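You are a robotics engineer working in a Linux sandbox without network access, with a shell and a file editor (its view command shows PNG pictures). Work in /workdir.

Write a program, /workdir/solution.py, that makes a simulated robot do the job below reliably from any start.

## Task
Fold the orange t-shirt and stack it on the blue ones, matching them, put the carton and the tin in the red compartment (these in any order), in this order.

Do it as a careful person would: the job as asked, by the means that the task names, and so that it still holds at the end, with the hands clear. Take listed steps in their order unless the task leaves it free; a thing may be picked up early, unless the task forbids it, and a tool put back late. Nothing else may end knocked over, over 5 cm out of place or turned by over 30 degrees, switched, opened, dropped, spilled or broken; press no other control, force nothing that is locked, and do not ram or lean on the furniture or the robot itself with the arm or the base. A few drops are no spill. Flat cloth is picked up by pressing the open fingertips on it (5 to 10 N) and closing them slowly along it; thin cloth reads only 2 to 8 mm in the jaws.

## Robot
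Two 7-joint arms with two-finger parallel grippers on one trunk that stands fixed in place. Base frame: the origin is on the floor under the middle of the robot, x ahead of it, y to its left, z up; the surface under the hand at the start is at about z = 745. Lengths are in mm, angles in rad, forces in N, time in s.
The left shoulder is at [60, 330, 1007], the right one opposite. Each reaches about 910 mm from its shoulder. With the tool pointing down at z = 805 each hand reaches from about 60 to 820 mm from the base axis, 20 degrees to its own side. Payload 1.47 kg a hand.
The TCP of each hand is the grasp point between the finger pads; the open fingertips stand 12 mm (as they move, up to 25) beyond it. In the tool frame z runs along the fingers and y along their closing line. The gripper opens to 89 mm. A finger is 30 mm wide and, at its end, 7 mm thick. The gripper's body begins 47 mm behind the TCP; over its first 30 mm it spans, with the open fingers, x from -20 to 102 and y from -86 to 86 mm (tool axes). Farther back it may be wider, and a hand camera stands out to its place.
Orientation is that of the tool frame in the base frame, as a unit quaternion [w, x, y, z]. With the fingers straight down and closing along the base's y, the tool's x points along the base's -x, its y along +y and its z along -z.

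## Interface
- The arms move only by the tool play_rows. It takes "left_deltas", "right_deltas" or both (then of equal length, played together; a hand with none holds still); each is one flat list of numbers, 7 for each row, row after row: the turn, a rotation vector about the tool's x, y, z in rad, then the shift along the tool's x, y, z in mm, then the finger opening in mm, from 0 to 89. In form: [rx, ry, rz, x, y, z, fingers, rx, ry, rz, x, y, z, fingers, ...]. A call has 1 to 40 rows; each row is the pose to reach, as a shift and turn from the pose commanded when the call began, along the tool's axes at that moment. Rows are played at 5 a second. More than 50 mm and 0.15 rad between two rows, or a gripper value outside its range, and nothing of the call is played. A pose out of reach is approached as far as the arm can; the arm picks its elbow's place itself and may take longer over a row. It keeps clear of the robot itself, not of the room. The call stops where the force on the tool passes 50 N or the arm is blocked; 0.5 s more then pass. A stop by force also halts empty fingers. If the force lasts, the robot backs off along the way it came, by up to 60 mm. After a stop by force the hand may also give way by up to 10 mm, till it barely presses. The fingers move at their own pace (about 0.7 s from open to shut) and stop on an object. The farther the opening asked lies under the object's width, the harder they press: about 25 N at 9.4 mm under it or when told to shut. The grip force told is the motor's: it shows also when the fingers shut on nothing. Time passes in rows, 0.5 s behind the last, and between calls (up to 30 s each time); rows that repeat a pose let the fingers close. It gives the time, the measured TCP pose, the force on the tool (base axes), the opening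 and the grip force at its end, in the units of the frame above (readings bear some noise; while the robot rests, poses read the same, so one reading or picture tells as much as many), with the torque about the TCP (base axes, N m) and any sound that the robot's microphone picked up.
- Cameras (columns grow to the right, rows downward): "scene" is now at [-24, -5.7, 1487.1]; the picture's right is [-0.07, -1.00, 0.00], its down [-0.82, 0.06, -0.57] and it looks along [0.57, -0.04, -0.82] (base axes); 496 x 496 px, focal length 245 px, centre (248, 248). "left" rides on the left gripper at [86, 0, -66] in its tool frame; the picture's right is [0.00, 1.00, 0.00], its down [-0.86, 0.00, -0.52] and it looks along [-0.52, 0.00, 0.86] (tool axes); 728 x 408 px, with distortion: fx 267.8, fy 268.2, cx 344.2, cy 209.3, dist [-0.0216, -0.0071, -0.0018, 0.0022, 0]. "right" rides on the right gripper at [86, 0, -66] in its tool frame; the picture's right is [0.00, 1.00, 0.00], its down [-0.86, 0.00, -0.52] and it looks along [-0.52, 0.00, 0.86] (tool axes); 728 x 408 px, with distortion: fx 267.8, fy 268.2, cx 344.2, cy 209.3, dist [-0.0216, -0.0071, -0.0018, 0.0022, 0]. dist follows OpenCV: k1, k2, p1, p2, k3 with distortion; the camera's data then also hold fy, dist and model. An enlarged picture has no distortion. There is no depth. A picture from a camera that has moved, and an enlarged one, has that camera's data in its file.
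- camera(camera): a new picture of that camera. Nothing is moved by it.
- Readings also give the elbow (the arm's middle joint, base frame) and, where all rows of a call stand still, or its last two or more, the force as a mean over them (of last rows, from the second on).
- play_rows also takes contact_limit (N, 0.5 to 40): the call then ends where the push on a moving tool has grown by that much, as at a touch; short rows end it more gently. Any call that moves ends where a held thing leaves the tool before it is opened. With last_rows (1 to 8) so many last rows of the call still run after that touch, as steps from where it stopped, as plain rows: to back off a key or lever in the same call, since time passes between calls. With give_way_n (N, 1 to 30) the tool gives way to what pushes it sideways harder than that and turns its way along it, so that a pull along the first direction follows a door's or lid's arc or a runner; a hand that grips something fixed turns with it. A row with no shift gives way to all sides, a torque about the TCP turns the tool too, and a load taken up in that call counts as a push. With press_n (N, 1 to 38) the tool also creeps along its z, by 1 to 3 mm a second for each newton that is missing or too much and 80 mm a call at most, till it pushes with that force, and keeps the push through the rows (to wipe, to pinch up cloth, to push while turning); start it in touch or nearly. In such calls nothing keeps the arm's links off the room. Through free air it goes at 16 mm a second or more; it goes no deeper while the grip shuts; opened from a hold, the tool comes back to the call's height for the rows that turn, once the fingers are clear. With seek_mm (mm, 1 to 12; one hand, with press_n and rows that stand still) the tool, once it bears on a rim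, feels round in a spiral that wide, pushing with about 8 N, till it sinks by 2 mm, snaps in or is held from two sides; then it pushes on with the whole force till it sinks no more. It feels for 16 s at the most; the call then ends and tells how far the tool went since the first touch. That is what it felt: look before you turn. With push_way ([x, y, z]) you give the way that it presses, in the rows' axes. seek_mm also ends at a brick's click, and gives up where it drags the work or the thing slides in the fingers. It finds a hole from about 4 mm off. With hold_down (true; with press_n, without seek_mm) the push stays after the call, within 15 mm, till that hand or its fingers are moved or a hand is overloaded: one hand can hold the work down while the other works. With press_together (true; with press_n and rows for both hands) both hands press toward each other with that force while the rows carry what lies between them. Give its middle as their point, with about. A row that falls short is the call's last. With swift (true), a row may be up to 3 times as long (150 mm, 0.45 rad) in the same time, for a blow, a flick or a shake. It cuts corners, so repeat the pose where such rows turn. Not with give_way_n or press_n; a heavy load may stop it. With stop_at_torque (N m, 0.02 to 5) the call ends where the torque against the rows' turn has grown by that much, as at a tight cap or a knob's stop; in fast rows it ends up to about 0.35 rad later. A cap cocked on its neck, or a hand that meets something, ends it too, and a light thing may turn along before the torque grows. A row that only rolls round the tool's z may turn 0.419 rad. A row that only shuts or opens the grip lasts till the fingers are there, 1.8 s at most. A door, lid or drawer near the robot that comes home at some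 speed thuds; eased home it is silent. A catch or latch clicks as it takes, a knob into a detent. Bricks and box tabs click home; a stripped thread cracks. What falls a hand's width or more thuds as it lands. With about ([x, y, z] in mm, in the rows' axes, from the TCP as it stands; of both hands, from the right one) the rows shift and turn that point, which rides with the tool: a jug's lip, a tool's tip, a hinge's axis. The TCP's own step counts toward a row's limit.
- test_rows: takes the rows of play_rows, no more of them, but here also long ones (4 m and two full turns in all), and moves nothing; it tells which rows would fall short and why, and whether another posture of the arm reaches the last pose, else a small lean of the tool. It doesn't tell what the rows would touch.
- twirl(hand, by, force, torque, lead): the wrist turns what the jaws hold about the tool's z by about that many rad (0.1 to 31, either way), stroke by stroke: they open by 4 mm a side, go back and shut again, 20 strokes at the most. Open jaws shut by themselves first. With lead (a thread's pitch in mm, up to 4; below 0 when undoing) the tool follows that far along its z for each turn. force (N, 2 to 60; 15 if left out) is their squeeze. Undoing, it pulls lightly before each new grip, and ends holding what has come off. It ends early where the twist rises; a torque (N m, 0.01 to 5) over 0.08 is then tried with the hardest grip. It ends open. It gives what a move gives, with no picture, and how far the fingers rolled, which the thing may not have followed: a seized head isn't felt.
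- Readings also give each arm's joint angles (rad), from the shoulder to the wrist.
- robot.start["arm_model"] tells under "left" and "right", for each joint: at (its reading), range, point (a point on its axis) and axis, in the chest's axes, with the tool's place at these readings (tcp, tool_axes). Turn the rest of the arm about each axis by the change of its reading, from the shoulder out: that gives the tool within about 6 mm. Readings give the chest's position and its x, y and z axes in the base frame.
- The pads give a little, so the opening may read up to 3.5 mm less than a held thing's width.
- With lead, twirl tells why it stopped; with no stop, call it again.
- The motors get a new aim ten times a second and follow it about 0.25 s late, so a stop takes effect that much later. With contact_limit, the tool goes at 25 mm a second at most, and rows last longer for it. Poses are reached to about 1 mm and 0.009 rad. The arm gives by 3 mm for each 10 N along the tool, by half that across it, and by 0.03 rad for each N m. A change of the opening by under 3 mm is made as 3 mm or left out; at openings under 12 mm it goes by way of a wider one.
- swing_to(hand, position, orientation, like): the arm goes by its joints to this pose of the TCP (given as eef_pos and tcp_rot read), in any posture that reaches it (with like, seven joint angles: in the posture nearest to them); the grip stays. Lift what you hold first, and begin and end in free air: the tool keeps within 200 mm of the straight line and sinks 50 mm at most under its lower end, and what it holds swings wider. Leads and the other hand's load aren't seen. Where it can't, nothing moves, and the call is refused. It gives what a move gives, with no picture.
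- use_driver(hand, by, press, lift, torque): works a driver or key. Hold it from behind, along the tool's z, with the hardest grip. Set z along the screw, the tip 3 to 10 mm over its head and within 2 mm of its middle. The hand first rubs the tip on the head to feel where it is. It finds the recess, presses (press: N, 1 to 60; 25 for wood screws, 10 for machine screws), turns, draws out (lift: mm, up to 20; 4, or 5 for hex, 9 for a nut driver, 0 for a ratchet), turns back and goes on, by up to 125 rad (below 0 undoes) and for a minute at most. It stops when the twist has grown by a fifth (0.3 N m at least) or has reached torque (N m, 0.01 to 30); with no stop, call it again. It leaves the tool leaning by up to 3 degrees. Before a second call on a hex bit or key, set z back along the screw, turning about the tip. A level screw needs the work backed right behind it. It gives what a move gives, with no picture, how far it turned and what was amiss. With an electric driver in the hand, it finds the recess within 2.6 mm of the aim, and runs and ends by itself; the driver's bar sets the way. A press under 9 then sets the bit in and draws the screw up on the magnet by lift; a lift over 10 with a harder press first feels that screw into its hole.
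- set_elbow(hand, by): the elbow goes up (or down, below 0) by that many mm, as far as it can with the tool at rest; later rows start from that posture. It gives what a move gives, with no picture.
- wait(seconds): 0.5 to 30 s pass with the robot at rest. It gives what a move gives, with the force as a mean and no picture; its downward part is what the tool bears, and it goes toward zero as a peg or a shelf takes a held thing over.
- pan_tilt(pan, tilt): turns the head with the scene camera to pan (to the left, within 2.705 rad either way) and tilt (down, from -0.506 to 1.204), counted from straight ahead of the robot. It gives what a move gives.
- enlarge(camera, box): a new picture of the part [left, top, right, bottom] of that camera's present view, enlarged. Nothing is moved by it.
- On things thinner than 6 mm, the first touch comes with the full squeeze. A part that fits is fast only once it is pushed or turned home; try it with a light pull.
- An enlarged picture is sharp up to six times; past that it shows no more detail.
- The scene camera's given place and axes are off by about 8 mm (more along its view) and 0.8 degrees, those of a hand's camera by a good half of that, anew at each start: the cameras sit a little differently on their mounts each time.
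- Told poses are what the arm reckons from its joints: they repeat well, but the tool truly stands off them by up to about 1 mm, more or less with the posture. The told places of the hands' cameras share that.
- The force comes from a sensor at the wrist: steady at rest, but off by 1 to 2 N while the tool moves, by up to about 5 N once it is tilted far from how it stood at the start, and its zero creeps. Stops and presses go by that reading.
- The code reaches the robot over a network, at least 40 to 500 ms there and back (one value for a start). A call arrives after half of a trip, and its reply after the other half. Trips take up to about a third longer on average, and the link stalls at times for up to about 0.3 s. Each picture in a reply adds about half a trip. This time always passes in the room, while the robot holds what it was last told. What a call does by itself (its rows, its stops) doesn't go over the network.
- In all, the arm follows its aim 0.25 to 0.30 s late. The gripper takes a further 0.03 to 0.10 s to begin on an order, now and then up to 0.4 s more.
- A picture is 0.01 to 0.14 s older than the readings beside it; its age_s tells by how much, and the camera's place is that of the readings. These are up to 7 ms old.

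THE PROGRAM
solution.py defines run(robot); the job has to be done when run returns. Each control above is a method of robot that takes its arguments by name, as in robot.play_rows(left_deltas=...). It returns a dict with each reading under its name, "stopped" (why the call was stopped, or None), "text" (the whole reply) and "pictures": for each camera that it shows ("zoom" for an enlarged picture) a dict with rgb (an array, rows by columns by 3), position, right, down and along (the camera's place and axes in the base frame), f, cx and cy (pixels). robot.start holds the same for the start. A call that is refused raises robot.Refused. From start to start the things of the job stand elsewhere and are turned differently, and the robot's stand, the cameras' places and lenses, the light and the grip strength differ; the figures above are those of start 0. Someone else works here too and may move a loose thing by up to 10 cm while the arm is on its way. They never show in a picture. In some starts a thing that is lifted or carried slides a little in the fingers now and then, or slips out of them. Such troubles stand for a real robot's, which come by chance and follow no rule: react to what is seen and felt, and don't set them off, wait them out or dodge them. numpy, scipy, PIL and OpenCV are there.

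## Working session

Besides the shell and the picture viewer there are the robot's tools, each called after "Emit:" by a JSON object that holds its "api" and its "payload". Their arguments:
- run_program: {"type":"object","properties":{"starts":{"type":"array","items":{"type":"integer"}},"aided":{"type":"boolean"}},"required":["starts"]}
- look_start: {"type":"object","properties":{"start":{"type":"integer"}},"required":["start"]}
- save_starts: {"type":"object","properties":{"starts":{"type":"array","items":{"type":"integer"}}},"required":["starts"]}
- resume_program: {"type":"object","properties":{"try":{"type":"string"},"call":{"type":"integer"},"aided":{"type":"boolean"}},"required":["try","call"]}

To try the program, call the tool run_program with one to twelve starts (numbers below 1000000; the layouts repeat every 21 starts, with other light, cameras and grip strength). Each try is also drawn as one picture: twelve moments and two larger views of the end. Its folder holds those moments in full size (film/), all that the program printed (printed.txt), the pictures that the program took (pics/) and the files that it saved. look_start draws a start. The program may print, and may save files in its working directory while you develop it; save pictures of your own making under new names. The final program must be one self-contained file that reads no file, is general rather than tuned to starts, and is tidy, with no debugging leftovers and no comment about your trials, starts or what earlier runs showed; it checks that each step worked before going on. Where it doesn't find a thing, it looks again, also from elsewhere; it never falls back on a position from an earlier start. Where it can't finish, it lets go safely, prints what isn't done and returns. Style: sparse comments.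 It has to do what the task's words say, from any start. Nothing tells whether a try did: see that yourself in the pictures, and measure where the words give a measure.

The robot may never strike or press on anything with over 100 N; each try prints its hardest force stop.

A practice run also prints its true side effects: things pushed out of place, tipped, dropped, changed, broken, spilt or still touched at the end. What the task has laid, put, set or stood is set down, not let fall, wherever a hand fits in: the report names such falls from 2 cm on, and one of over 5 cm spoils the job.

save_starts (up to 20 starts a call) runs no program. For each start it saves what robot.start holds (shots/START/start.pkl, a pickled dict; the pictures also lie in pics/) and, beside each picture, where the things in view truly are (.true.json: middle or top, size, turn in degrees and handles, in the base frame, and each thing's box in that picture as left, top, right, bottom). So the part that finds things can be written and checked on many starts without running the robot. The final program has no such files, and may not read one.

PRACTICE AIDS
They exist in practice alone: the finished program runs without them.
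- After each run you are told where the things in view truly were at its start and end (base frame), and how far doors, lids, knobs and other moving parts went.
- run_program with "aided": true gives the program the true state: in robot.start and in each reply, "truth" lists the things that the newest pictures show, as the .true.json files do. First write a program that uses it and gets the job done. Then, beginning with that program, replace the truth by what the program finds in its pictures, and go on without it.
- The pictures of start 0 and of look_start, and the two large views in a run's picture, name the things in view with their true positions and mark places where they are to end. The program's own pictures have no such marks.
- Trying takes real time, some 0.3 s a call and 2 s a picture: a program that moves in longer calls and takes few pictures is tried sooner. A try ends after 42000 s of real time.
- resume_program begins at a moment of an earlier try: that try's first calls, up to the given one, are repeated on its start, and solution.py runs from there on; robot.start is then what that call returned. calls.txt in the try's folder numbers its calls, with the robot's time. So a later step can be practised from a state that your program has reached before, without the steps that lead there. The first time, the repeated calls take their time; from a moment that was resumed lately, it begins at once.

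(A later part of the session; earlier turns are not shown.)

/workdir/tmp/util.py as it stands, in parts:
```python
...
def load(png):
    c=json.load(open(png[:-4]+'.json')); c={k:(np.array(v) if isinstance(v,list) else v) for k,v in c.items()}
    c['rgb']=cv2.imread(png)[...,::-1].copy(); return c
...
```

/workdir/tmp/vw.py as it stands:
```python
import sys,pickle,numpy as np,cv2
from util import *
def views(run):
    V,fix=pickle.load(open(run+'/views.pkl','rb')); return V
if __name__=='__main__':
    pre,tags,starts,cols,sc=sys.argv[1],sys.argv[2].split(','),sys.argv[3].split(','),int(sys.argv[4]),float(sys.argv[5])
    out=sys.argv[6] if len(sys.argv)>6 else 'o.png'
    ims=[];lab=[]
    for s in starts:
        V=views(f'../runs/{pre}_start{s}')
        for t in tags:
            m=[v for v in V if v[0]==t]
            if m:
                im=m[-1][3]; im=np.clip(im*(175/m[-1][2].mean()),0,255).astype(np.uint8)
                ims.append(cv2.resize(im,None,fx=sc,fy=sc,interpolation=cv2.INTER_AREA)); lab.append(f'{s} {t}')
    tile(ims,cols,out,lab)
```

View /workdir/tmp/o.png

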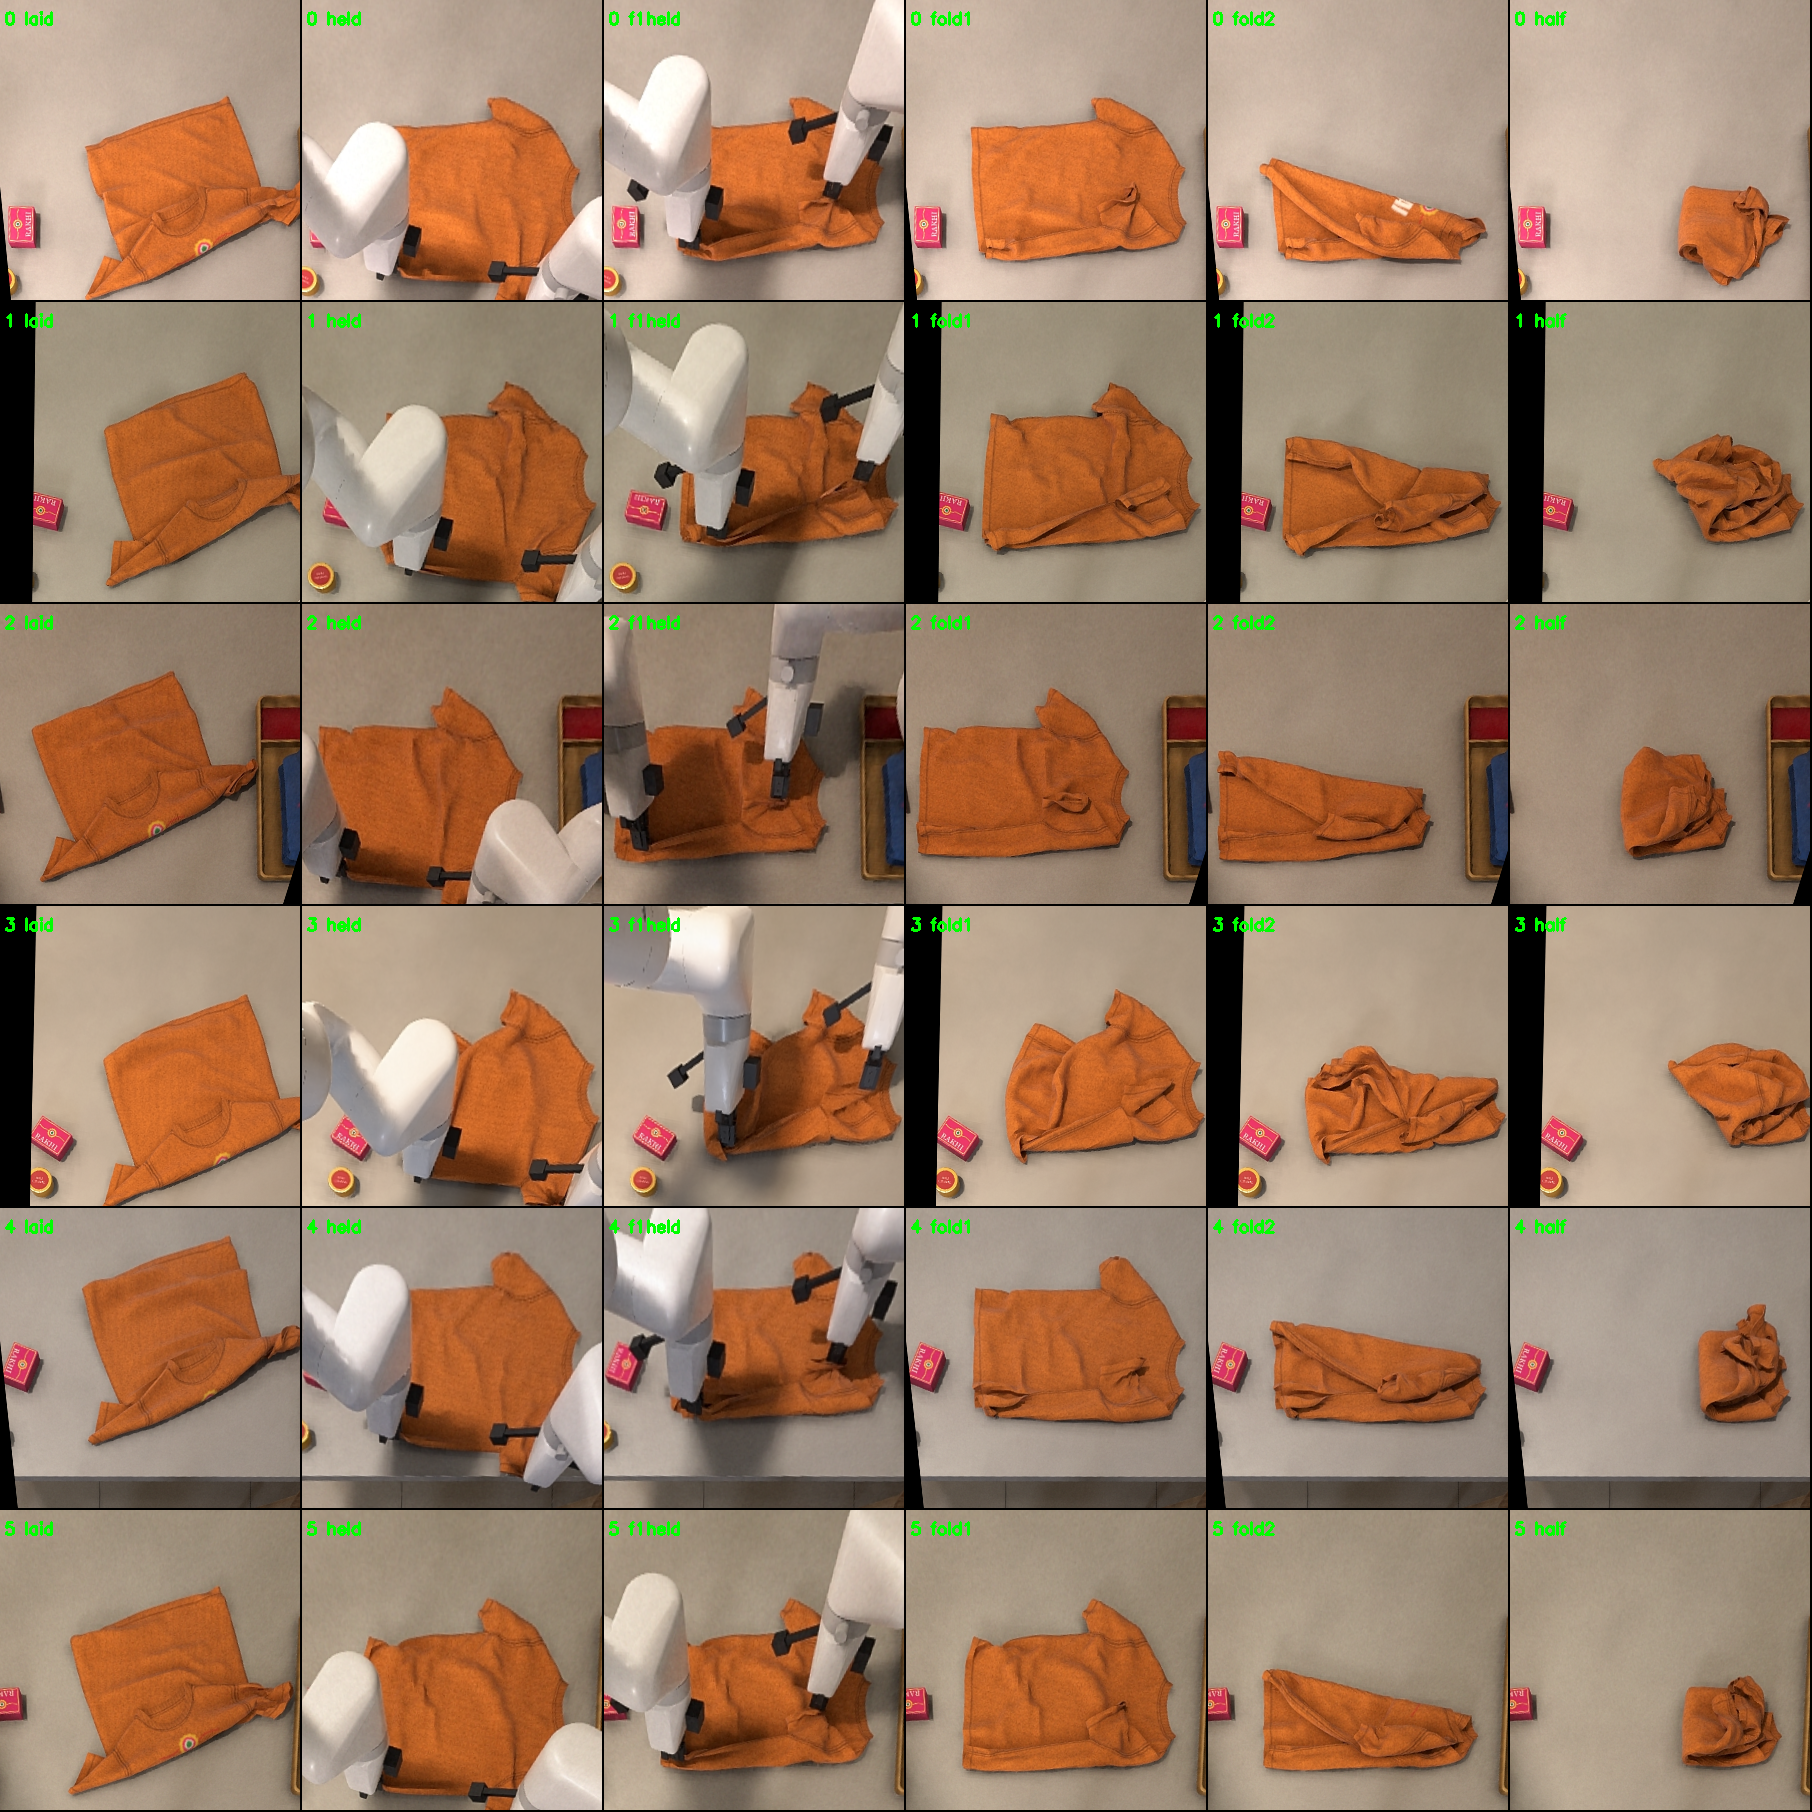

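```bash
cd /workdir; sed -n 36,44p runs/009_start19/notes.txt | cut -c1-200; echo; sed -n 92,145p runs/009_start2/notes.txt | cut -c1-175 | awk '{print}' | grep -v enlar; grep -h "^half" runs/008_start*/notes.txt | tr '\n' ';'; grep -h -i "left the tool\|force" runs/009_start*/notes.txt | cut -c1-330
```

```text
35 swing lay_by_shoulders/pinch/swing  t 62.6 real 464 ('l', [682, -142, 937], [-0.3, -0.1, -0.3], 35.9) ('r', [540, -560, 1010], [-0.3, 0.2, -0.2], 0.0)   
36 swing lay_by_shoulders/pinch/swing  t 66.9 real 478 ('l', [682, -141, 938], [-0.2, -0.3, -0.1], 35.9) ('r', [522, -318, 940], [-0.3, 0.4, -0.1], 0.0)   
37 play_ lay_by_shoulders/pinch  t 68.9 real 498 ('l', [683, -143, 782], [-0.8, 0.0, -0.4], 29.9) ('r', [522, -319, 778], [-0.1, 0.2, 0.4], 29.9)   
38 play_ lay_by_shoulders/pinch  t 71.2 real 574 ('l', [673, -138, 772], [-0.2, 0.6, 3.7], 0.0) ('r', [516, -307, 774], [0.7, -1.3, 5.7], 3.6)   
39 play_ lay_by_shoulders/let_go  t 75.4 real 660 ('l', [657, -126, 936], [0.1, 0.3, -0.4], 26.0) ('r', [514, -306, 936], [-0.3, 0.1, -0.1], 25.5)   
40 swing see_shirt/look/park/swing  t 79.6 real 672 ('l', [541, 560, 1010], [-0.3, 0.2, -0.2], 26.0) ('r', [514, -306, 936], [-0.3, 0.1, -0.2], 25.5)   
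41 swing see_shirt/look/park/swing  t 84.0 real 684 ('l', [541, 560, 1010], [-0.4, 0.1, -0.5], 26.0) ('r', [541, -560, 1010], [-0.3, 0.6, -0.1], 25.5)   
42 enlar see_shirt/look/enlarge flat0 t 84.0 real 685 ('l', [541, 560, 1010], [-0.4, 0.1, -0.5], 26.0) ('r', [541, -560, 1010], [-0.3, 0.6, -0.1], 25.5)   
43 swing lay_by_shoulders/pinch/swing  t 87.7 real 695 ('l', [680, -141, 938], [-0.2, 0.5, 0.0], 26.0) ('r', [540, -560, 1010], [-0.3, 0.1, -0.4], 25.5)   

90 play_ stack  t 195.4 real 2230 ('l', [540, 560, 1010], [0.5, 0.0, 0.1], 26.1) ('r', [319, -436, 836], [1.0, 0.2, -0.5], 4.1) ["rightrow 13 (row 13: the arm would meet the r
91 play_ stack/let_go  t 198.6 real 2272 ('l', [540, 560, 1010], [0.3, -0.1, 0.1], 26.1) ('r', [293, -436, 937], [0.3, 0.0, -0.6], 51.9)   
92 swing see_pile/look_down/swing  t 201.2 real 2278 ('l', [540, 560, 1010], [0.5, -0.1, -0.2], 26.1) ('r', [364, -425, 1139], [0.1, 0.3, -0.6], 51.9)   
93 play_ see_pile/look_down  t 203.2 real 2282 ('l', [540, 560, 1010], [0.5, -0.2, -0.2], 26.1) ('r', [364, -425, 1139], [0.2, 0.2, -0.6], 88.7)   
95 swing look/park/swing  t 205.6 real 2288 ('l', [540, 560, 1010], [0.0, 0.1, -0.1], 26.1) ('r', [540, -484, 1010], [0.5, 0.1, -0.7], 88.7)   
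98 swing put_away/shift/home_in/look_down/swing  t 208.9 real 2301 ('l', [397, 246, 939], [0.2, 0.1, -0.4], 26.1) ('r', [540, -484, 1010], [0.1, 0.0, -0.4], 88.7)   
99 play_ put_away/shift/home_in/look_down  t 210.9 real 2306 ('l', [397, 246, 939], [0.2, 0.0, -0.3], 88.7) ('r', [540, -485, 1010], [0.3, 0.1, -0.4], 88.7)   
101 play_ put_away/shift/home_in  t 215.0 real 2316 ('l', [470, 246, 815], [0.1, 0.0, -0.1], 88.4) ('r', [540, -485, 1010], [0.5, 0.4, -0.2], 88.7)   
103 swing put_away/shift/home_in/look_down/swing  t 218.1 real 2325 ('l', [407, 246, 968], [0.0, -0.3, -0.2], 88.4) ('r', [540, -485, 1010], [0.1, 0.1, -0.6], 88.7)   
104 play_ put_away/shift/home_in/look_down  t 219.8 real 2329 ('l', [407, 246, 968], [0.0, -0.2, -0.2], 88.4) ('r', [540, -485, 1010], [0.1, 0.4, -0.6], 88.7)   
106 swing put_away/park/swing  t 222.4 real 2334 ('l', [540, 560, 1010], [-0.2, 0.3, 0.0], 88.7) ('r', [540, -484, 1010], [0.3, 0.2, -0.5], 88.7)   
107 swing put_away/shift/home_in/look_down/swing  t 224.7 real 2340 ('l', [540, 560, 1010], [0.1, -0.2, 0.0], 88.4) ('r', [407, -120, 939], [0.5, 0.2, -0.5], 88.7)   
108 play_ put_away/shift/home_in/look_down  t 226.3 real 2344 ('l', [540, 560, 1010], [0.3, 0.0, 0.0], 88.4) ('r', [407, -120, 939], [0.3, 0.3, -0.5], 88.7)   
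110 swing put_away/small_things/look/park/swing  t 229.8 real 2353 ('l', [540, 560, 1010], [0.2, 0.1, -0.3], 88.4) ('r', [540, -484, 1010], [0.5, 0.0, -0.5], 88.7)   
112 swing put_away/shift/home_in/look_down/swing  t 232.8 real 2359 ('l', [319, 328, 939], [0.4, 0.5, -0.4], 88.7) ('r', [540, -484, 1010], [0.2, 0.3, -0.5], 88.7)   
113 play_ put_away/shift/home_in/look_down  t 234.5 real 2363 ('l', [320, 328, 939], [0.2, 0.5, -0.4], 88.4) ('r', [540, -484, 1010], [0.3, 0.4, -0.3], 88.7)   
115 play_ put_away/shift/home_in  t 236.8 real 2368 ('l', [384, 324, 815], [0.3, 0.2, 0.0], 88.7) ('r', [540, -484, 1010], [0.3, 0.3, -0.5], 88.7)   
117 play_ put_away/shift  t 238.8 real 2373 ('l', [384, 324, 770], [0.0, 0.2, -0.1], 88.4) ('r', [540, -484, 1010], [0.4, 0.2, -0.5], 88.7)   
118 play_ put_away/shift  t 241.2 real 2379 ('l', [383, 324, 770], [0.5, 0.3, 0.3], 49.6) ('r', [540, -484, 1010], [0.4, 0.3, -0.3], 88.7)   
119 play_ put_away/shift  t 245.5 real 2391 ('l', [470, -120, 777], [0.4, 0.4, -0.8], 49.3) ('r', [540, -484, 1010], [0.3, 0.2, -0.2], 88.7)   
120 play_ put_away/shift  t 246.5 real 2394 ('l', [470, -120, 776], [0.3, 0.1, -0.8], 49.3) ('r', [540, -484, 1010], [0.2, 0.1, -0.3], 88.7)   
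121 play_ put_away/shift  t 248.0 real 2398 ('l', [470, -120, 769], [-0.2, -0.4, 2.1], 49.3) ('r', [540, -484, 1010], [0.2, 0.2, -0.3], 88.7)   
122 play_ put_away/shift  t 250.8 real 2402 ('l', [470, -120, 940], [0.6, 0.2, -0.2], 64.7) ('r', [540, -484, 1010], [0.1, 0.2, -0.4], 88.7)   
123 swing put_away/park/swing  t 254.2 real 2408 ('l', [541, 559, 1010], [0.3, 0.3, -0.3], 64.7) ('r', [540, -484, 1010], [0.3, 0.3, -0.1], 88.7)   
124 swing put_away/shift/home_in/look_down/swing  t 257.2 real 2414 ('l', [540, 559, 1010], [0.6, 0.3, -0.1], 64.7) ('r', [408, -120, 939], [0.1, 0.1, -0.3], 88.7)   
125 play_ put_away/shift/home_in/look_down  t 258.8 real 2416 ('l', [540, 559, 1010], [0.6, 0.3, -0.1], 64.7) ('r', [408, -120, 939], [0.3, 0.1, -0.4], 88.7)   
127 play_ put_away/shift/home_in  t 261.9 real 2424 ('l', [540, 560, 1010], [0.1, 0.2, -0.4], 64.7) ('r', [471, -128, 815], [0.1, 0.3, -0.2], 88.7)   
129 play_ put_away/shift  t 264.0 real 2432 ('l', [540, 560, 1010], [0.2, 0.2, -0.5], 64.7) ('r', [474, -130, 770], [0.1, 0.2, -0.1], 88.7)   
130 play_ put_away/shift  t 266.4 real 2441 ('l', [540, 560, 1010], [0.1, 0.0, -0.5], 64.7) ('r', [474, -130, 770], [0.0, 0.6, 0.4], 48.7)   
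131 play_ put_away/shift  t 269.8 real 2491 ('l', [540, 560, 1010], [0.2, 0.1, -0.4], 64.7) ('r', [607, -369, 804], [0.3, 0.5, -0.3], 48.7)   
132 play_ put_away/shift  t 271.9 real 2539 ('l', [540, 560, 1010], [0.1, 0.1, -0.2], 64.7) ('r', [606, -369, 781], [0.5, -0.2, 1.4], 48.7)   
133 play_ put_away/shift  t 273.3 real 2569 ('l', [540, 560, 1010], [0.3, 0.0, -0.4], 64.7) ('r', [607, -369, 780], [0.4, 0.5, 1.7], 48.7)  stopped in row 3 (right hand): the 
134 play_ put_away/shift  t 276.1 real 2607 ('l', [540, 560, 1010], [0.3, 0.2, -0.3], 64.7) ('r', [606, -369, 940], [0.1, 0.2, 0.1], 64.7)   
135 swing see_pile/look_down/swing  t 278.3 real 2612 ('l', [540, 559, 1010], [0.1, -0.1, -0.2], 64.7) ('r', [364, -425, 1138], [0.3, -0.2, 0.0], 64.7)   
136 play_ see_pile/look_down  t 280.1 real 2616 ('l', [540, 560, 1010], [0.1, 0.0, -0.2], 64.7) ('r', [364, -425, 1138], [0.4, -0.4, -0.2], 88.7)   
fix [ 1.496e+00 -2.730e+00  4.931e+00  4.000e-03 -4.000e-03 -7.000e-03] felt (array([ 606.27368164, -424.5005188 ]), np.float64(-1.5684523364588618)) pile (array([ 422.5703735
half 192.51912133080205 227.54325327924022;half t 140.6 real 2338 ('l', [540, 559, 1010], [0.0, -0.2, 0.0], 39.6) ('r', [376, -282, 792], [0.2, 0.3, 0.7], 3.6)  ;half 196.67559602472724 214.84660902834491;half t 147.7 real 2518 ('l', [540, 560, 1010], [0.0, 0.2, 0.3], 29.9) ('r', [457, -312, 793], [0.1, 0.0, -0.3], 2.1)  ;half 210.3536580073875 238.99999999999997;half t 152.2 real 2579 ('l', [540, 560, 1010], [-0.1, 0.0, 0.2], 40.0) ('r', [411, -223, 789], [-0.3, 0.1, 0.4], 4.5)  ;half 201.46138733259082 238.99999999999997;half t 138.0 real 2479 ('l', [540, 559, 1010], [0.1, -0.4, -0.5], 30.0) ('r', [449, -184, 789], [-0.2, 0.8, 0.5], 0.0)  ;half 188.5113508058157 227.35687406650564;half t 154.1 real 2573 ('l',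 [540, 560, 1010], [-0.1, 0.1, -0.1], 40.0) ('r', [459, -174, 790], [-0.2, 0.5, -0.1], 4.3)  ;half 195.3098705837538 232.1285606641109;half t 156.0 real 2759 ('l', [540, 560, 1009], [0.3, 0.0, 0.4], 30.0) ('r', [469, -372, 789], [-0.1, 0.1, 0.0], 1.7)  ;half 199.12252707802736 220.58365567559775;half t 166.7 real 3047 ('l', [540, 560, 1010], [0.2, -0.7, -0.2], 39.6) ('r', [509, -274, 791], [-0.3, 0.1, 1.2], 6.4)  ;half 191.39445991263418 224.90233531509844;half t 142.8 real 2487 ('l', [540, 560, 1010], [0.0, -0.3, -0.2], 30.0) ('r', [406, -234, 790], [0.1, 0.3, 2.7], 6.4)  ;half 200.6570761843917 238.99999999999997;half t 141.4 real 2505 ('l', [540, 560, 1010], [0.1, 0.0, -0.5], 40.4) ('r', [426, -234, 791], [-0.5, 1.4, 7.0], 8.4)  ;half 196.39162526346644 238.11587875106764;half t 146.2 real 2609 ('l', [540, 560, 1010], [0.4, 0.1, 0.1], 30.3) ('r', [459, -182, 790], [-0.1, 0.5, 1.5], 6.5)  ;half 201.30179669759136 225.94575048439768;half t 149.0 real 2661 ('l', [540, 560, 1009], [0.0, 0.2, -0.4], 39.5) ('r', [470, -322, 792], [0.3, -0.2, 0.2], 3.2)  ;half 180 238.99999999999997;half t 131.6 real 2517 ('l', [540, 559, 1010], [0.6, 0.1, 0.3], 29.9) ('r', [475, -180, 792], [-0.2, 0.2, 0.0], 3.6)  ;111 play_ put_away/shift  t 219.1 real 2383 ('l', [470, -120, 773], [0.3, -0.1, 0.0], 68.4) ('r', [540, -560, 1010], [-0.2, -0.1, 0.4], 88.8)  stopped in row 2 (left hand): the force on the tool changed by as much as was asked; the commanded pose now lies on the row's line, as far along as the tool got 
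123 play_ put_away/shift  t 241.3 real 2449 ('l', [541, 559, 1010], [0.1, -0.2, -0.2], 84.8) ('r', [563, -574, 772], [0.1, -0.1, 0.8], 68.8)  stopped in row 3 (right hand): the force on the tool changed by as much as was asked; the commanded pose now lies on the row's line, as far along as the tool got 
136 play_ put_away/shift  t 262.7 real 2514 ('l', [470, -120, 770], [0.0, -0.3, 0.4], 49.2) ('r', [540, -560, 1009], [-0.4, -0.1, 0.2], 84.8)  stopped in row 3 (left hand): the force on the tool changed by as much as was asked; the commanded pose now lies on the row's line, as far along as the tool got 
148 play_ put_away/shift  t 284.2 real 2573 ('l', [540, 560, 1010], [0.0, -0.3, 0.1], 64.8) ('r', [556, -464, 776], [-0.1, 0.0, 0.7], 49.6)  stopped in row 3 (right hand): the force on the tool changed by as much as was asked; the commanded pose now lies on the row's line, as far along as the tool got 
86 play_ fold_half/turn_over/pinch/swing  t 200.2 real 2448 ('l', [483, -367, 946], [-1.6, 4.4, -4.1], 30.4) ('r', [460, -435, 985], [0.0, -2.2, 4.6], 29.7)  stopped in row 13 (left hand): the force on the tool passed its limit at 67 N (the readings are from after the stop) (hand on the other arm); the commanded pose is now the 
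87 play_ fold_half/turn_over/pinch  t 201.8 real 2452 ('l', [464, -366, 903], [-1.3, 1.5, -3.4], 30.4) ('r', [452, -423, 942], [0.8, -1.9, -0.9], 29.7)  stopped in row 4 (left hand): the force on the tool passed its limit at 67 N (the readings are from after the stop) (hand on the other arm); the commanded pose is now the measur
121 play_ put_away/shift  t 268.1 real 2845 ('l', [470, -121, 767], [-0.1, -0.1, 0.6], 68.8) ('r', [540, -560, 1010], [-0.6, 0.4, -0.3], 88.3)  stopped in row 3 (left hand): the force on the tool changed by as much as was asked; the commanded pose now lies on the row's line, as far along as the tool got 
133 play_ put_away/shift  t 292.6 real 2935 ('l', [540, 560, 1010], [-0.1, 0.0, 0.4], 84.9) ('r', [569, -645, 773], [-0.1, 0.2, 0.2], 68.3)  stopped in row 3 (right hand): the force on the tool changed by as much as was asked; the commanded pose now lies on the row's line, as far along as the tool got 
146 play_ put_away/shift  t 315.8 real 2994 ('l', [470, -120, 770], [-0.3, 0.0, 0.9], 48.8) ('r', [540, -561, 1009], [-0.3, 0.2, -0.2], 83.5)  stopped in row 3 (left hand): the force on the tool changed by as much as was asked; the commanded pose now lies on the row's line, as far along as the tool got 
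158 play_ put_away/shift  t 341.3 real 3121 ('l', [540, 560, 1010], [-0.2, 0.2, 0.2], 64.9) ('r', [580, -536, 780], [0.6, -0.1, 1.8], 49.7)  stopped in row 3 (right hand): the force on the tool changed by as much as was asked; the commanded pose now lies on the row's line, as far along as the tool got 
95 play_ put_away/shift  t 216.3 real 2127 ('l', [470, -121, 768], [0.0, 0.3, 0.6], 68.5) ('r', [540, -535, 1010], [0.3, -0.2, 0.2], 88.3)  stopped in row 3 (left hand): the force on the tool changed by as much as was asked; the commanded pose now lies on the row's line, as far along as the tool got 
107 play_ put_away/shift  t 241.1 real 2272 ('l', [540, 559, 1010], [-0.2, 0.4, 0.2], 84.5) ('r', [555, -530, 774], [0.0, -0.1, 0.3], 68.5)  stopped in row 3 (right hand): the force on the tool changed by as much as was asked; the commanded pose now lies on the row's line, as far along as the tool got 
120 play_ put_away/shift  t 266.0 real 2365 ('l', [470, -120, 770], [0.0, 0.5, 0.6], 49.6) ('r', [541, -534, 1009], [0.3, -0.3, 0.0], 84.5)  stopped in row 3 (left hand): the force on the tool changed by as much as was asked; the commanded pose now lies on the row's line, as far along as the tool got 
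132 play_ put_away/shift  t 291.6 real 2473 ('l', [541, 559, 1010], [-0.1, 0.4, 0.5], 65.9) ('r', [555, -420, 776], [0.3, 0.0, 0.5], 49.6)  stopped in row 3 (right hand): the force on the tool changed by as much as was asked; the commanded pose now lies on the row's line, as far along as the tool got 
45 play_ lay_by_shoulders  t 114.8 real 1488 ('l', [742, 23, 936], [0.1, -2.8, -7.1], 3.7) ('r', [649, -84, 981], [0.0, -1.2, -1.0], 3.7)  stopped in row 26 (right hand): the force on the tool passed its limit at 56 N (the readings are from after the stop) (hand on the other arm); the commanded pose is now the measured one 
81 play_ fold_half/turn_over/pinch/swing  t 210.9 real 3011 ('l', [463, -273, 944], [0.2, 0.5, -1.8], 36.0) ('r', [469, -348, 980], [0.3, -0.5, 0.3], 36.0) ['rightrow 11 (row 11: the arm would meet the other arm; short by 22.0 mm and 0.122 rad)'] stopped in row 12 (left hand): the force on the tool passed its limit at 60 N (the 
83 play_ fold_half/turn_over/pinch  t 215.0 real 3022 ('l', [474, -262, 934], [-1.4, -1.3, -2.6], 0.0) ('r', [478, -325, 963], [0.5, -1.2, -1.3], 0.0)  stopped in row 8 (left hand): the force on the tool passed its limit at 52 N (the readings are from after the stop) (hand on the other arm); the commanded pose is now the measure
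85 swing see_shirt/look/park/swing  t 219.2 real 3033 ('l', [481, -213, 1000], [-1.0, -1.1, 0.2], 25.8) ('r', [488, -311, 1028], [-0.3, 1.1, -1.0], 25.8)  stopped (right hand): the force on the tool passed its limit at 61 N (the readings are from after the stop) (hand on the other arm); the commanded pose is now the measured one
114 play_ put_away/shift  t 283.2 real 3267 ('l', [477, -120, 768], [-0.1, 0.2, 1.3], 68.7) ('r', [540, -560, 1010], [-0.1, 0.3, -0.1], 88.7)  stopped in row 3 (left hand): the force on the tool changed by as much as was asked; the commanded pose now lies on the row's line, as far along as the tool got 
139 play_ put_away/shift  t 340.6 real 3846 ('l', [476, -120, 770], [0.0, -0.2, 0.8], 49.3) ('r', [540, -560, 1010], [-0.2, 0.4, -0.2], 87.0)  stopped in row 3 (left hand): the force on the tool changed by as much as was asked; the commanded pose now lies on the row's line, as far along as the tool got 
133 play_ put_away/shift  t 273.3 real 2569 ('l', [540, 560, 1010], [0.3, 0.0, -0.4], 64.7) ('r', [607, -369, 780], [0.4, 0.5, 1.7], 48.7)  stopped in row 3 (right hand): the force on the tool changed by as much as was asked; the commanded pose now lies on the row's line, as far along as the tool got 
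102 play_ put_away/shift  t 222.5 real 2306 ('l', [471, -120, 768], [-0.2, -0.3, 0.0], 68.0) ('r', [540, -548, 1010], [0.6, -0.6, -0.2], 88.8)  stopped in row 3 (left hand): the force on the tool changed by as much as was asked; the commanded pose now lies on the row's line, as far along as the tool got 
114 play_ put_away/shift  t 246.1 real 2441 ('l', [540, 560, 1009], [0.0, -0.3, -0.2], 84.0) ('r', [568, -546, 773], [0.2, -0.1, 0.2], 68.0)  stopped in row 3 (right hand): the force on the tool changed by as much as was asked; the commanded pose now lies on the row's line, as far along as the tool got 
139 play_ put_away/shift  t 291.1 real 2646 ('l', [540, 560, 1010], [-0.2, -0.7, -0.2], 64.8) ('r', [572, -436, 775], [0.4, -0.2, 0.1], 49.2)  stopped in row 3 (right hand): the force on the tool changed by as much as was asked; the commanded pose now lies on the row's line, as far along as the tool got 
58 swing see_shirt/look/park/swing  t 119.6 real 1082 ('l', [474, -182, 965], [-1.4, 0.5, 0.3], 26.0) ('r', [504, -278, 1002], [-0.2, 0.7, 0.0], 26.0)  stopped (right hand): the force on the tool passed its limit at 50 N (the readings are from after the stop) (hand on the other arm); the commanded pose is now the measured one 
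96 play_ put_away/shift  t 201.1 real 2095 ('l', [471, -121, 768], [0.2, -0.1, -0.2], 68.8) ('r', [540, -537, 1010], [0.0, -0.2, -0.1], 88.8)  stopped in row 3 (left hand): the force on the tool changed by as much as was asked; the commanded pose now lies on the row's line, as far along as the tool got 
110 play_ put_away/shift  t 225.9 real 2208 ('l', [540, 560, 1010], [0.1, -0.1, -0.1], 84.8) ('r', [569, -533, 772], [0.1, -0.1, 0.4], 68.8)  stopped in row 3 (right hand): the force on the tool changed by as much as was asked; the commanded pose now lies on the row's line, as far along as the tool got 
123 play_ put_away/shift  t 247.0 real 2273 ('l', [471, -120, 770], [0.1, -0.2, -0.5], 49.2) ('r', [540, -537, 1010], [-0.1, -0.1, 0.1], 84.8)  stopped in row 3 (left hand): the force on the tool changed by as much as was asked; the commanded pose now lies on the row's line, as far along as the tool got 
135 play_ put_away/shift  t 270.7 real 2376 ('l', [540, 560, 1010], [0.3, 0.1, -0.3], 65.6) ('r', [570, -423, 776], [0.3, 0.1, 0.4], 49.2)  stopped in row 3 (right hand): the force on the tool changed by as much as was asked; the commanded pose now lies on the row's line, as far along as the tool got 
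45 play_ lay_by_shoulders  t 103.9 real 1436 ('l', [720, 83, 988], [-0.2, 5.0, -12.3], 3.7) ('r', [606, 8, 1008], [0.4, -1.2, 17.1], 3.7)  stopped in row 27 (right hand): the force on the tool passed its limit at 55 N (the readings are from after the stop) (hand on the other arm); the commanded pose is now the measured one 
106 play_ put_away/shift  t 237.5 real 2844 ('l', [471, -120, 767], [-0.1, -0.1, 0.2], 68.8) ('r', [540, -560, 1011], [0.0, -0.1, -0.2], 88.7)  stopped in row 3 (left hand): the force on the tool changed by as much as was asked; the commanded pose now lies on the row's line, as far along as the tool got 
120 play_ put_away/shift  t 264.5 real 2967 ('l', [541, 559, 1010], [0.1, -0.1, -0.4], 84.7) ('r', [630, -586, 774], [0.9, 0.9, 1.5], 68.8)  stopped in row 3 (right hand): the force on the tool changed by as much as was asked; the commanded pose now lies on the row's line, as far along as the tool got 
133 play_ put_away/shift  t 288.8 real 3054 ('l', [471, -120, 770], [0.1, -0.1, -0.4], 49.2) ('r', [541, -560, 1010], [0.1, -0.4, -0.4], 84.7)  stopped in row 3 (left hand): the force on the tool changed by as much as was asked; the commanded pose now lies on the row's line, as far along as the tool got 
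145 play_ put_away/shift  t 314.3 real 3197 ('l', [541, 560, 1010], [-0.3, 0.3, -0.2], 65.5) ('r', [634, -477, 776], [0.8, -0.2, 0.8], 49.2)  stopped in row 3 (right hand): the force on the tool changed by as much as was asked; the commanded pose now lies on the row's line, as far along as the tool got 
```

```bash
cd /workdir/tmp; python vw.py 009 small,carton,carton2,tin,tin2,pile,final 2,0 7 0.6; cat ../dev/mock2.py dry.py; python - <<'E'
import json,glob
for s in range(20):
    T=json.load(open(glob.glob(f'../shots/{s}/pics/*scene*.true.json')[0]))
    T=T if isinstance(T,list) else T.get('things',T)
    d={t['name']:t for t in T}
    g=lambda n,k:[int(x) for x in d[n][k][:2]] if n in d else None
    print(s,'felt',g('red compartment','top'),d.get('red compartment',{}).get('yaw'),'carton',g('carton','centre'),'tin',g('tin','centre'),'shirt',g('orange t-shirt','centre'))
E
```

```text
"""Replays stored pictures of run 008 and draws the shirt, for dry runs."""
import pickle,numpy as np,cv2,sys
from mock import Mock
class Mock2(Mock):
    def __init__(s,n,S):
        super().__init__(n); s.S=S; s.T={t['name']:t for t in s.start['truth']}
    def enlarge(s,camera,box):
        S=s.S; assert box[2]-box[0]>10 and box[3]-box[1]>10,box
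        cam=dict(position=np.array([400.,-100,2200]),right=np.array([0,-1.,0]),down=np.array([-1.,0,0]),along=np.array([0,0,-1.]),f=1450,cx=800,cy=600)
        im=np.full((1200,1600,3),(180,165,150),np.uint8)
        def poly(P,c): cv2.fillPoly(im,[np.round(S.project(cam,np.c_[P,np.full(len(P),750)])).astype(np.int32)],c)
        R=np.array([(1,1),(1,-1),(-1,-1),(-1,1)]); k=s.T['red compartment']; A=S.Axes(k['top'][:2],S.heading(np.radians(k['yaw']+90)))
        poly(A.world(R*(116,32)),(140,25,30)); poly(A.world(R*(90,110)+(0,-180)),(40,70,130)); tag=S.TAG[0]; j=S.JOB[-1]
        for nm in('carton','tin'):
            c=np.array(s.T[nm]['centre'][:2])
            if camera=='right' and tag.startswith(nm): c=np.array([max(470, j.near + 130), max(-120, j.tray.origin[1] + 270)])
            if nm=='carton': poly(S.Axes(c,S.heading(np.radians(s.T[nm]['yaw']))).world(R*(25,35)),(220,50,105))
            else: poly(c+25*S.heading(np.linspace(0,6.3,30)).T,(230,180,60)); poly(c+18*S.heading(np.linspace(0,6.3,30)).T,(200,50,50))
        half=np.array([(0,14),(28,11),(53,0),(143,43),(246,127),(178,205),(153,185),(153,430)]); O=np.vstack([half,half[::-1]*(-1,1)]).astype(float)
        if tag=='heap': poly(np.array(s.T['orange t-shirt']['corners'])[:,:2],(200,103,42))
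        elif tag=='dragged': O[:,1]=np.minimum(O[:,1],210); poly(S.Axes((640,-100),S.heading(2.9)).world(O),(200,103,42))
        elif tag[:4] in('flat','slee','side','half'):
            if tag=='side1' or tag=='sleeve-1': O[:,0]=np.minimum(O[:,0],92)
            if tag in('side-1','half'): O[:,0]=np.clip(O[:,0],-92,92)
            if tag=='half': O[:,1]=np.maximum(O[:,1],215) if S.P['collar_over'] else np.minimum(O[:,1],222)
            poly(s.site.world(O),(200,103,42))
        return s.rep({'zoom':dict(cam,rgb=im)})
import sys,os,importlib; sys.path[:0]=['/workdir','/workdir/dev']
from mock2 import Mock2; import solution as S, numpy as np
for n in map(int,sys.argv[1].split(',')):
    importlib.reload(S)
    if os.path.exists('notes.txt'): os.remove('notes.txt')
    m=Mock2(n,S); v=S.variant
    def var(n):
        v(n); f=S.Job.choose_site
        def g(s): m.site=f(s); return m.site
        S.Job.choose_site=g
    S.variant=var; leans=[]; p=S.Arms.pinch
    def pinch(s,spots,thick=5):
        r=p(s,spots,thick); leans.append([round(float(S.norm(s.q[h][4:6])),2) for h in spots]); return r
    S.Arms.pinch=pinch
    S.run(m); t=open('notes.txt').read()
    print(n,m.st['t'],m.site.origin.round(),round(np.degrees(S.angle(m.site.v))),leans,t[t.index('Traceback'):][-700:] if 'Traceback' in t else '')
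0 felt [561, -519] -86.0 carton [389, 164] tin [281, 200] shirt [657, 272]
1 felt [576, -590] -96.0 carton [408, 127] tin [277, 171] shirt [584, 223]
2 felt [607, -425] -90.0 carton [470, 251] tin [384, 328] shirt [735, 321]
3 felt [566, -589] -94.0 carton [381, 123] tin [294, 145] shirt [693, 149]
4 felt [670, -536] -92.0 carton [505, 174] tin [373, 223] shirt [694, 264]
5 felt [571, -489] -92.0 carton [435, 224] tin [283, 269] shirt [663, 222]
6 felt [571, -477] -91.0 carton [432, 264] tin [334, 256] shirt [653, 277]
7 felt [611, -451] -99.0 carton [486, 326] tin [377, 308] shirt [723, 288]
8 felt [634, -534] -91.0 carton [437, 217] tin [358, 211] shirt [703, 184]
9 felt [628, -432] -91.0 carton [442, 365] tin [312, 289] shirt [698, 376]
10 felt [557, -475] -90.0 carton [408, 244] tin [325, 260] shirt [668, 290]
11 felt [574, -364] -86.0 carton [382, 340] tin [294, 352] shirt [627, 411]
12 felt [577, -465] -85.0 carton [375, 286] tin [285, 275] shirt [691, 278]
13 felt [577, -470] -89.0 carton [388, 197] tin [299, 256] shirt [665, 196]
14 felt [614, -529] -89.0 carton [460, 168] tin [350, 233] shirt [713, 245]
15 felt [562, -391] -93.0 carton [431, 332] tin [328, 305] shirt [672, 324]
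16 felt [670, -550] -79.0 carton [525, 166] tin [420, 148] shirt [729, 184]
17 felt [657, -475] -90.0 carton [509, 294] tin [363, 240] shirt [697, 306]
18 felt [623, -516] -87.0 carton [465, 156] tin [339, 188] shirt [700, 228]
19 felt [634, -633] -92.0 carton [431, 101] tin [340, 67] shirt [733, 57]
```

View /workdir/tmp/o.png

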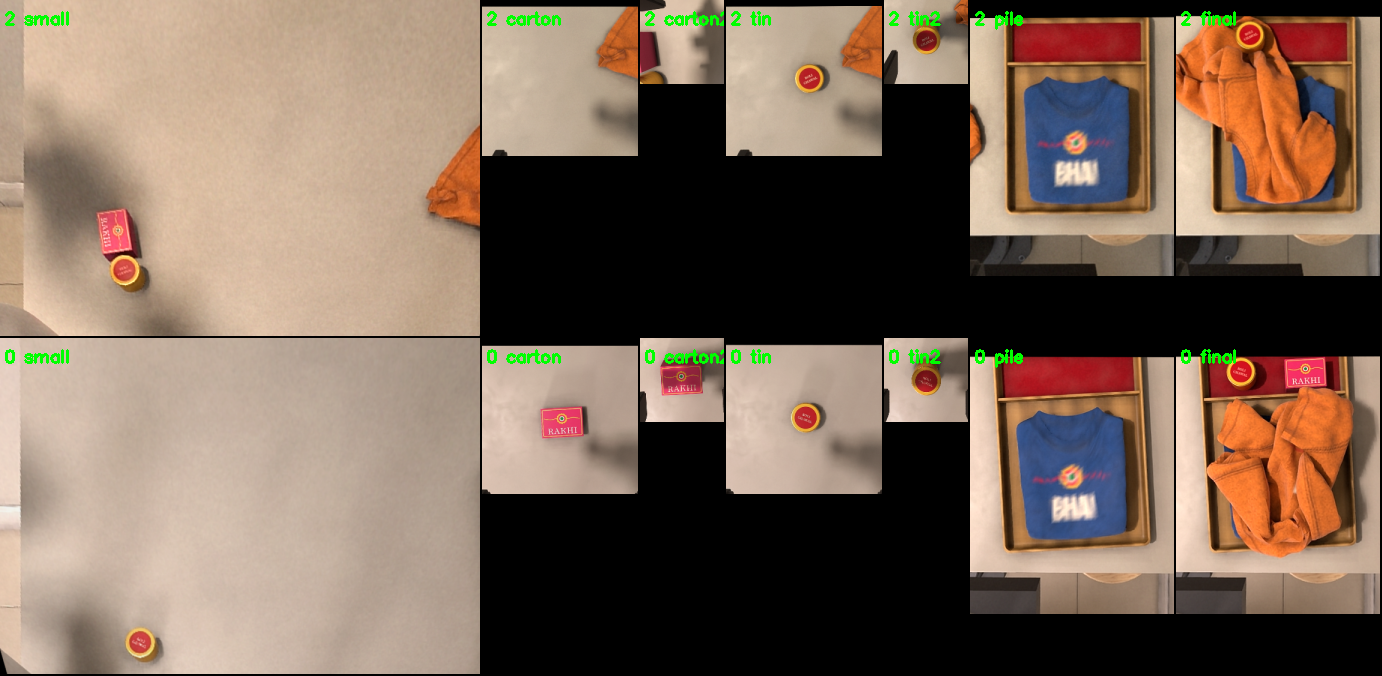

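```bash
cd /workdir; grep -h -A0 "^stretch" runs/008_start{0,1,2,3,4,5}/notes.txt | cut -c1-170; grep -h "^hang\|^lift" runs/008_start{0,1,2,3}/notes.txt | cut -c1-150; cat dev/mock.py; python - <<'E'
import pickle
L=pickle.load(open('runs/009_start2/log.pkl','rb'))
for i in (36,44,52,76,86,89): r=L[i][1]; print(i,[(r[h+'_eef_pos'],r[h+'_elbow']) for h in('left','right')])
E
```

```text
stretch t 54.9 real 907 ('l', [499, 171, 1157], [1.3, -2.9, -0.3], 3.6) ('r', [696, -250, 1155], [-1.3, 2.5, 0.1], 5.6)  stopped in row 13 (left hand): the force on the t
--
stretch t 52.5 real 760 ('l', [518, 112, 1155], [1.2, -2.4, -0.3], 3.7) ('r', [703, -286, 1156], [-1.4, 3.0, 0.0], 4.8)  stopped in row 9 (right hand): the force on the t
--
stretch t 58.9 real 1082 ('l', [545, 274, 1154], [1.3, -1.8, -0.1], 3.2) ('r', [736, -149, 1153], [-1.0, 2.1, -0.7], 4.3)  stopped in row 15 (left hand): the force on the
--
stretch t 61.8 real 1267 ('l', [501, 123, 1154], [1.2, -2.5, 0.0], 3.6) ('r', [703, -305, 1154], [-1.2, 2.0, -1.2], 4.1)  stopped in row 13 (right hand): the force on the
--
stretch t 69.6 real 1347 ('l', [610, 162, 1156], [1.0, -2.7, 0.1], 4.4) ('r', [796, -247, 1150], [-1.2, 2.2, -0.4], 4.8)  stopped in row 10 (right hand): the force on the
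--
stretch t 50.5 real 883 ('l', [510, 213, 1155], [1.1, -2.7, -0.3], 3.6) ('r', [702, -205, 1156], [-0.8, 1.7, -0.2], 6.0)  stopped in row 13 (left hand): the force on the 
lift t 51.6 real 758 ('l', [517, 134, 1156], [0.2, -0.3, -0.1], 3.6) ('r', [678, -214, 1154], [-0.3, 0.4, 0.1], 5.6)  
lift t 88.0 real 1515 ('l', [635, -16, 1225], [-0.1, -0.3, -0.6], 4.0) ('r', [558, -295, 1231], [0.0, -0.1, -0.2], 3.2)  
lift t 49.8 real 642 ('l', [530, 88, 1156], [-0.1, -0.2, -0.1], 3.7) ('r', [693, -266, 1156], [-0.5, -0.3, 0.0], 4.8)  
lift t 89.8 real 1613 ('l', [649, -63, 1224], [0.0, 0.0, -0.6], 2.3) ('r', [573, -341, 1231], [0.1, 0.2, 0.0], 2.3)  
lift t 55.2 real 947 ('l', [565, 233, 1154], [0.2, 0.1, -0.2], 3.2) ('r', [717, -110, 1153], [-0.3, 0.0, -0.7], 4.3)  
lift t 94.2 real 1706 ('l', [683, 86, 1226], [0.0, -0.4, -0.6], 2.3) ('r', [598, -191, 1232], [-0.3, 0.6, -0.5], 2.9)  
lift t 58.4 real 1165 ('l', [519, 84, 1155], [0.1, -0.7, 0.6], 3.6) ('r', [685, -268, 1154], [-0.3, 0.1, -0.8], 4.3)  
lift t 94.3 real 1849 ('l', [640, -68, 1224], [-0.5, -0.4, 0.0], 2.4) ('r', [562, -346, 1231], [-0.5, 0.1, -0.6], 3.1)  
import pickle,json,sys,numpy as np,copy
from scipy.spatial.transform import Rotation as Rot
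class Mock:
    class Refused(Exception): pass
    def __init__(s,n,hook=None):
        s.start=pickle.load(open(f'/workdir/shots/{n}/start.pkl','rb')); s.st={k:v for k,v in s.start.items() if k!='pictures'}
        T={}
        for c in ('scene','left','right'):
            for t in json.load(open(f'/workdir/shots/{n}/pics/000_{c}.true.json'))['things']: T[t['name']]=t
        s.start['truth']=s.st['truth']=list(T.values())
    def rep(s,pics={}): return dict(copy.deepcopy(s.st),pictures=pics)
    def play_rows(s,left_deltas=None,right_deltas=None,swift=False,**kw):
        for h,d in (('left',left_deltas),('right',right_deltas)):
            if d is None: continue
            d=np.reshape(d,(-1,7)); assert 1<=len(d)<=40 and np.isfinite(d).all()
            P=np.vstack([np.zeros(7),d]); k=3 if swift else 1
            assert np.linalg.norm(np.diff(P[:,3:6],axis=0),axis=1).max()<=50*k,('step',np.linalg.norm(np.diff(P[:,3:6],axis=0),axis=1))
            R=Rot.from_rotvec(P[:,:3]); assert (R[1:]*R[:-1].inv()).magnitude().max()<=0.15*k,'turn'
            w,x,y,z=s.st[h+'_tcp_rot']; R0=Rot.from_quat([x,y,z,w])
            s.st[h+'_eef_pos']=list(np.array(s.st[h+'_eef_pos'])+R0.apply(d[-1,3:6])); x,y,z,w=(R0*R[-1]).as_quat(); s.st[h+'_tcp_rot']=[w,x,y,z]
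            s.st[h+'_grip_width']=max(4.0,d[-1,6])
        s.st['t']=round(s.st['t']+0.2*len(left_deltas or right_deltas)/7+.7,1)
        return s.rep()
    def swing_to(s,hand,position,orientation,like):
        s.st[hand+'_eef_pos']=position; s.st[hand+'_tcp_rot']=orientation; s.st[hand+'_joint angles']=like
        assert abs(like[6])<3.05,like
        return s.rep()
    def camera(s,camera): return s.rep({camera:s.start['pictures'][camera]})
    def enlarge(s,camera,box): return s.rep({'zoom':s.start['pictures'][camera]})
    def wait(s,seconds): return s.rep()
36 [([702.1, 53.7, 777.1], [317.0, 216.1, 1105.0]), ([568.3, -151.0, 777.1], [234.9, -266.0, 1239.1])]Traceback (most recent call last):
  File "<stdin>", line 3, in <module>
KeyError: 'left_eef_pos'
```

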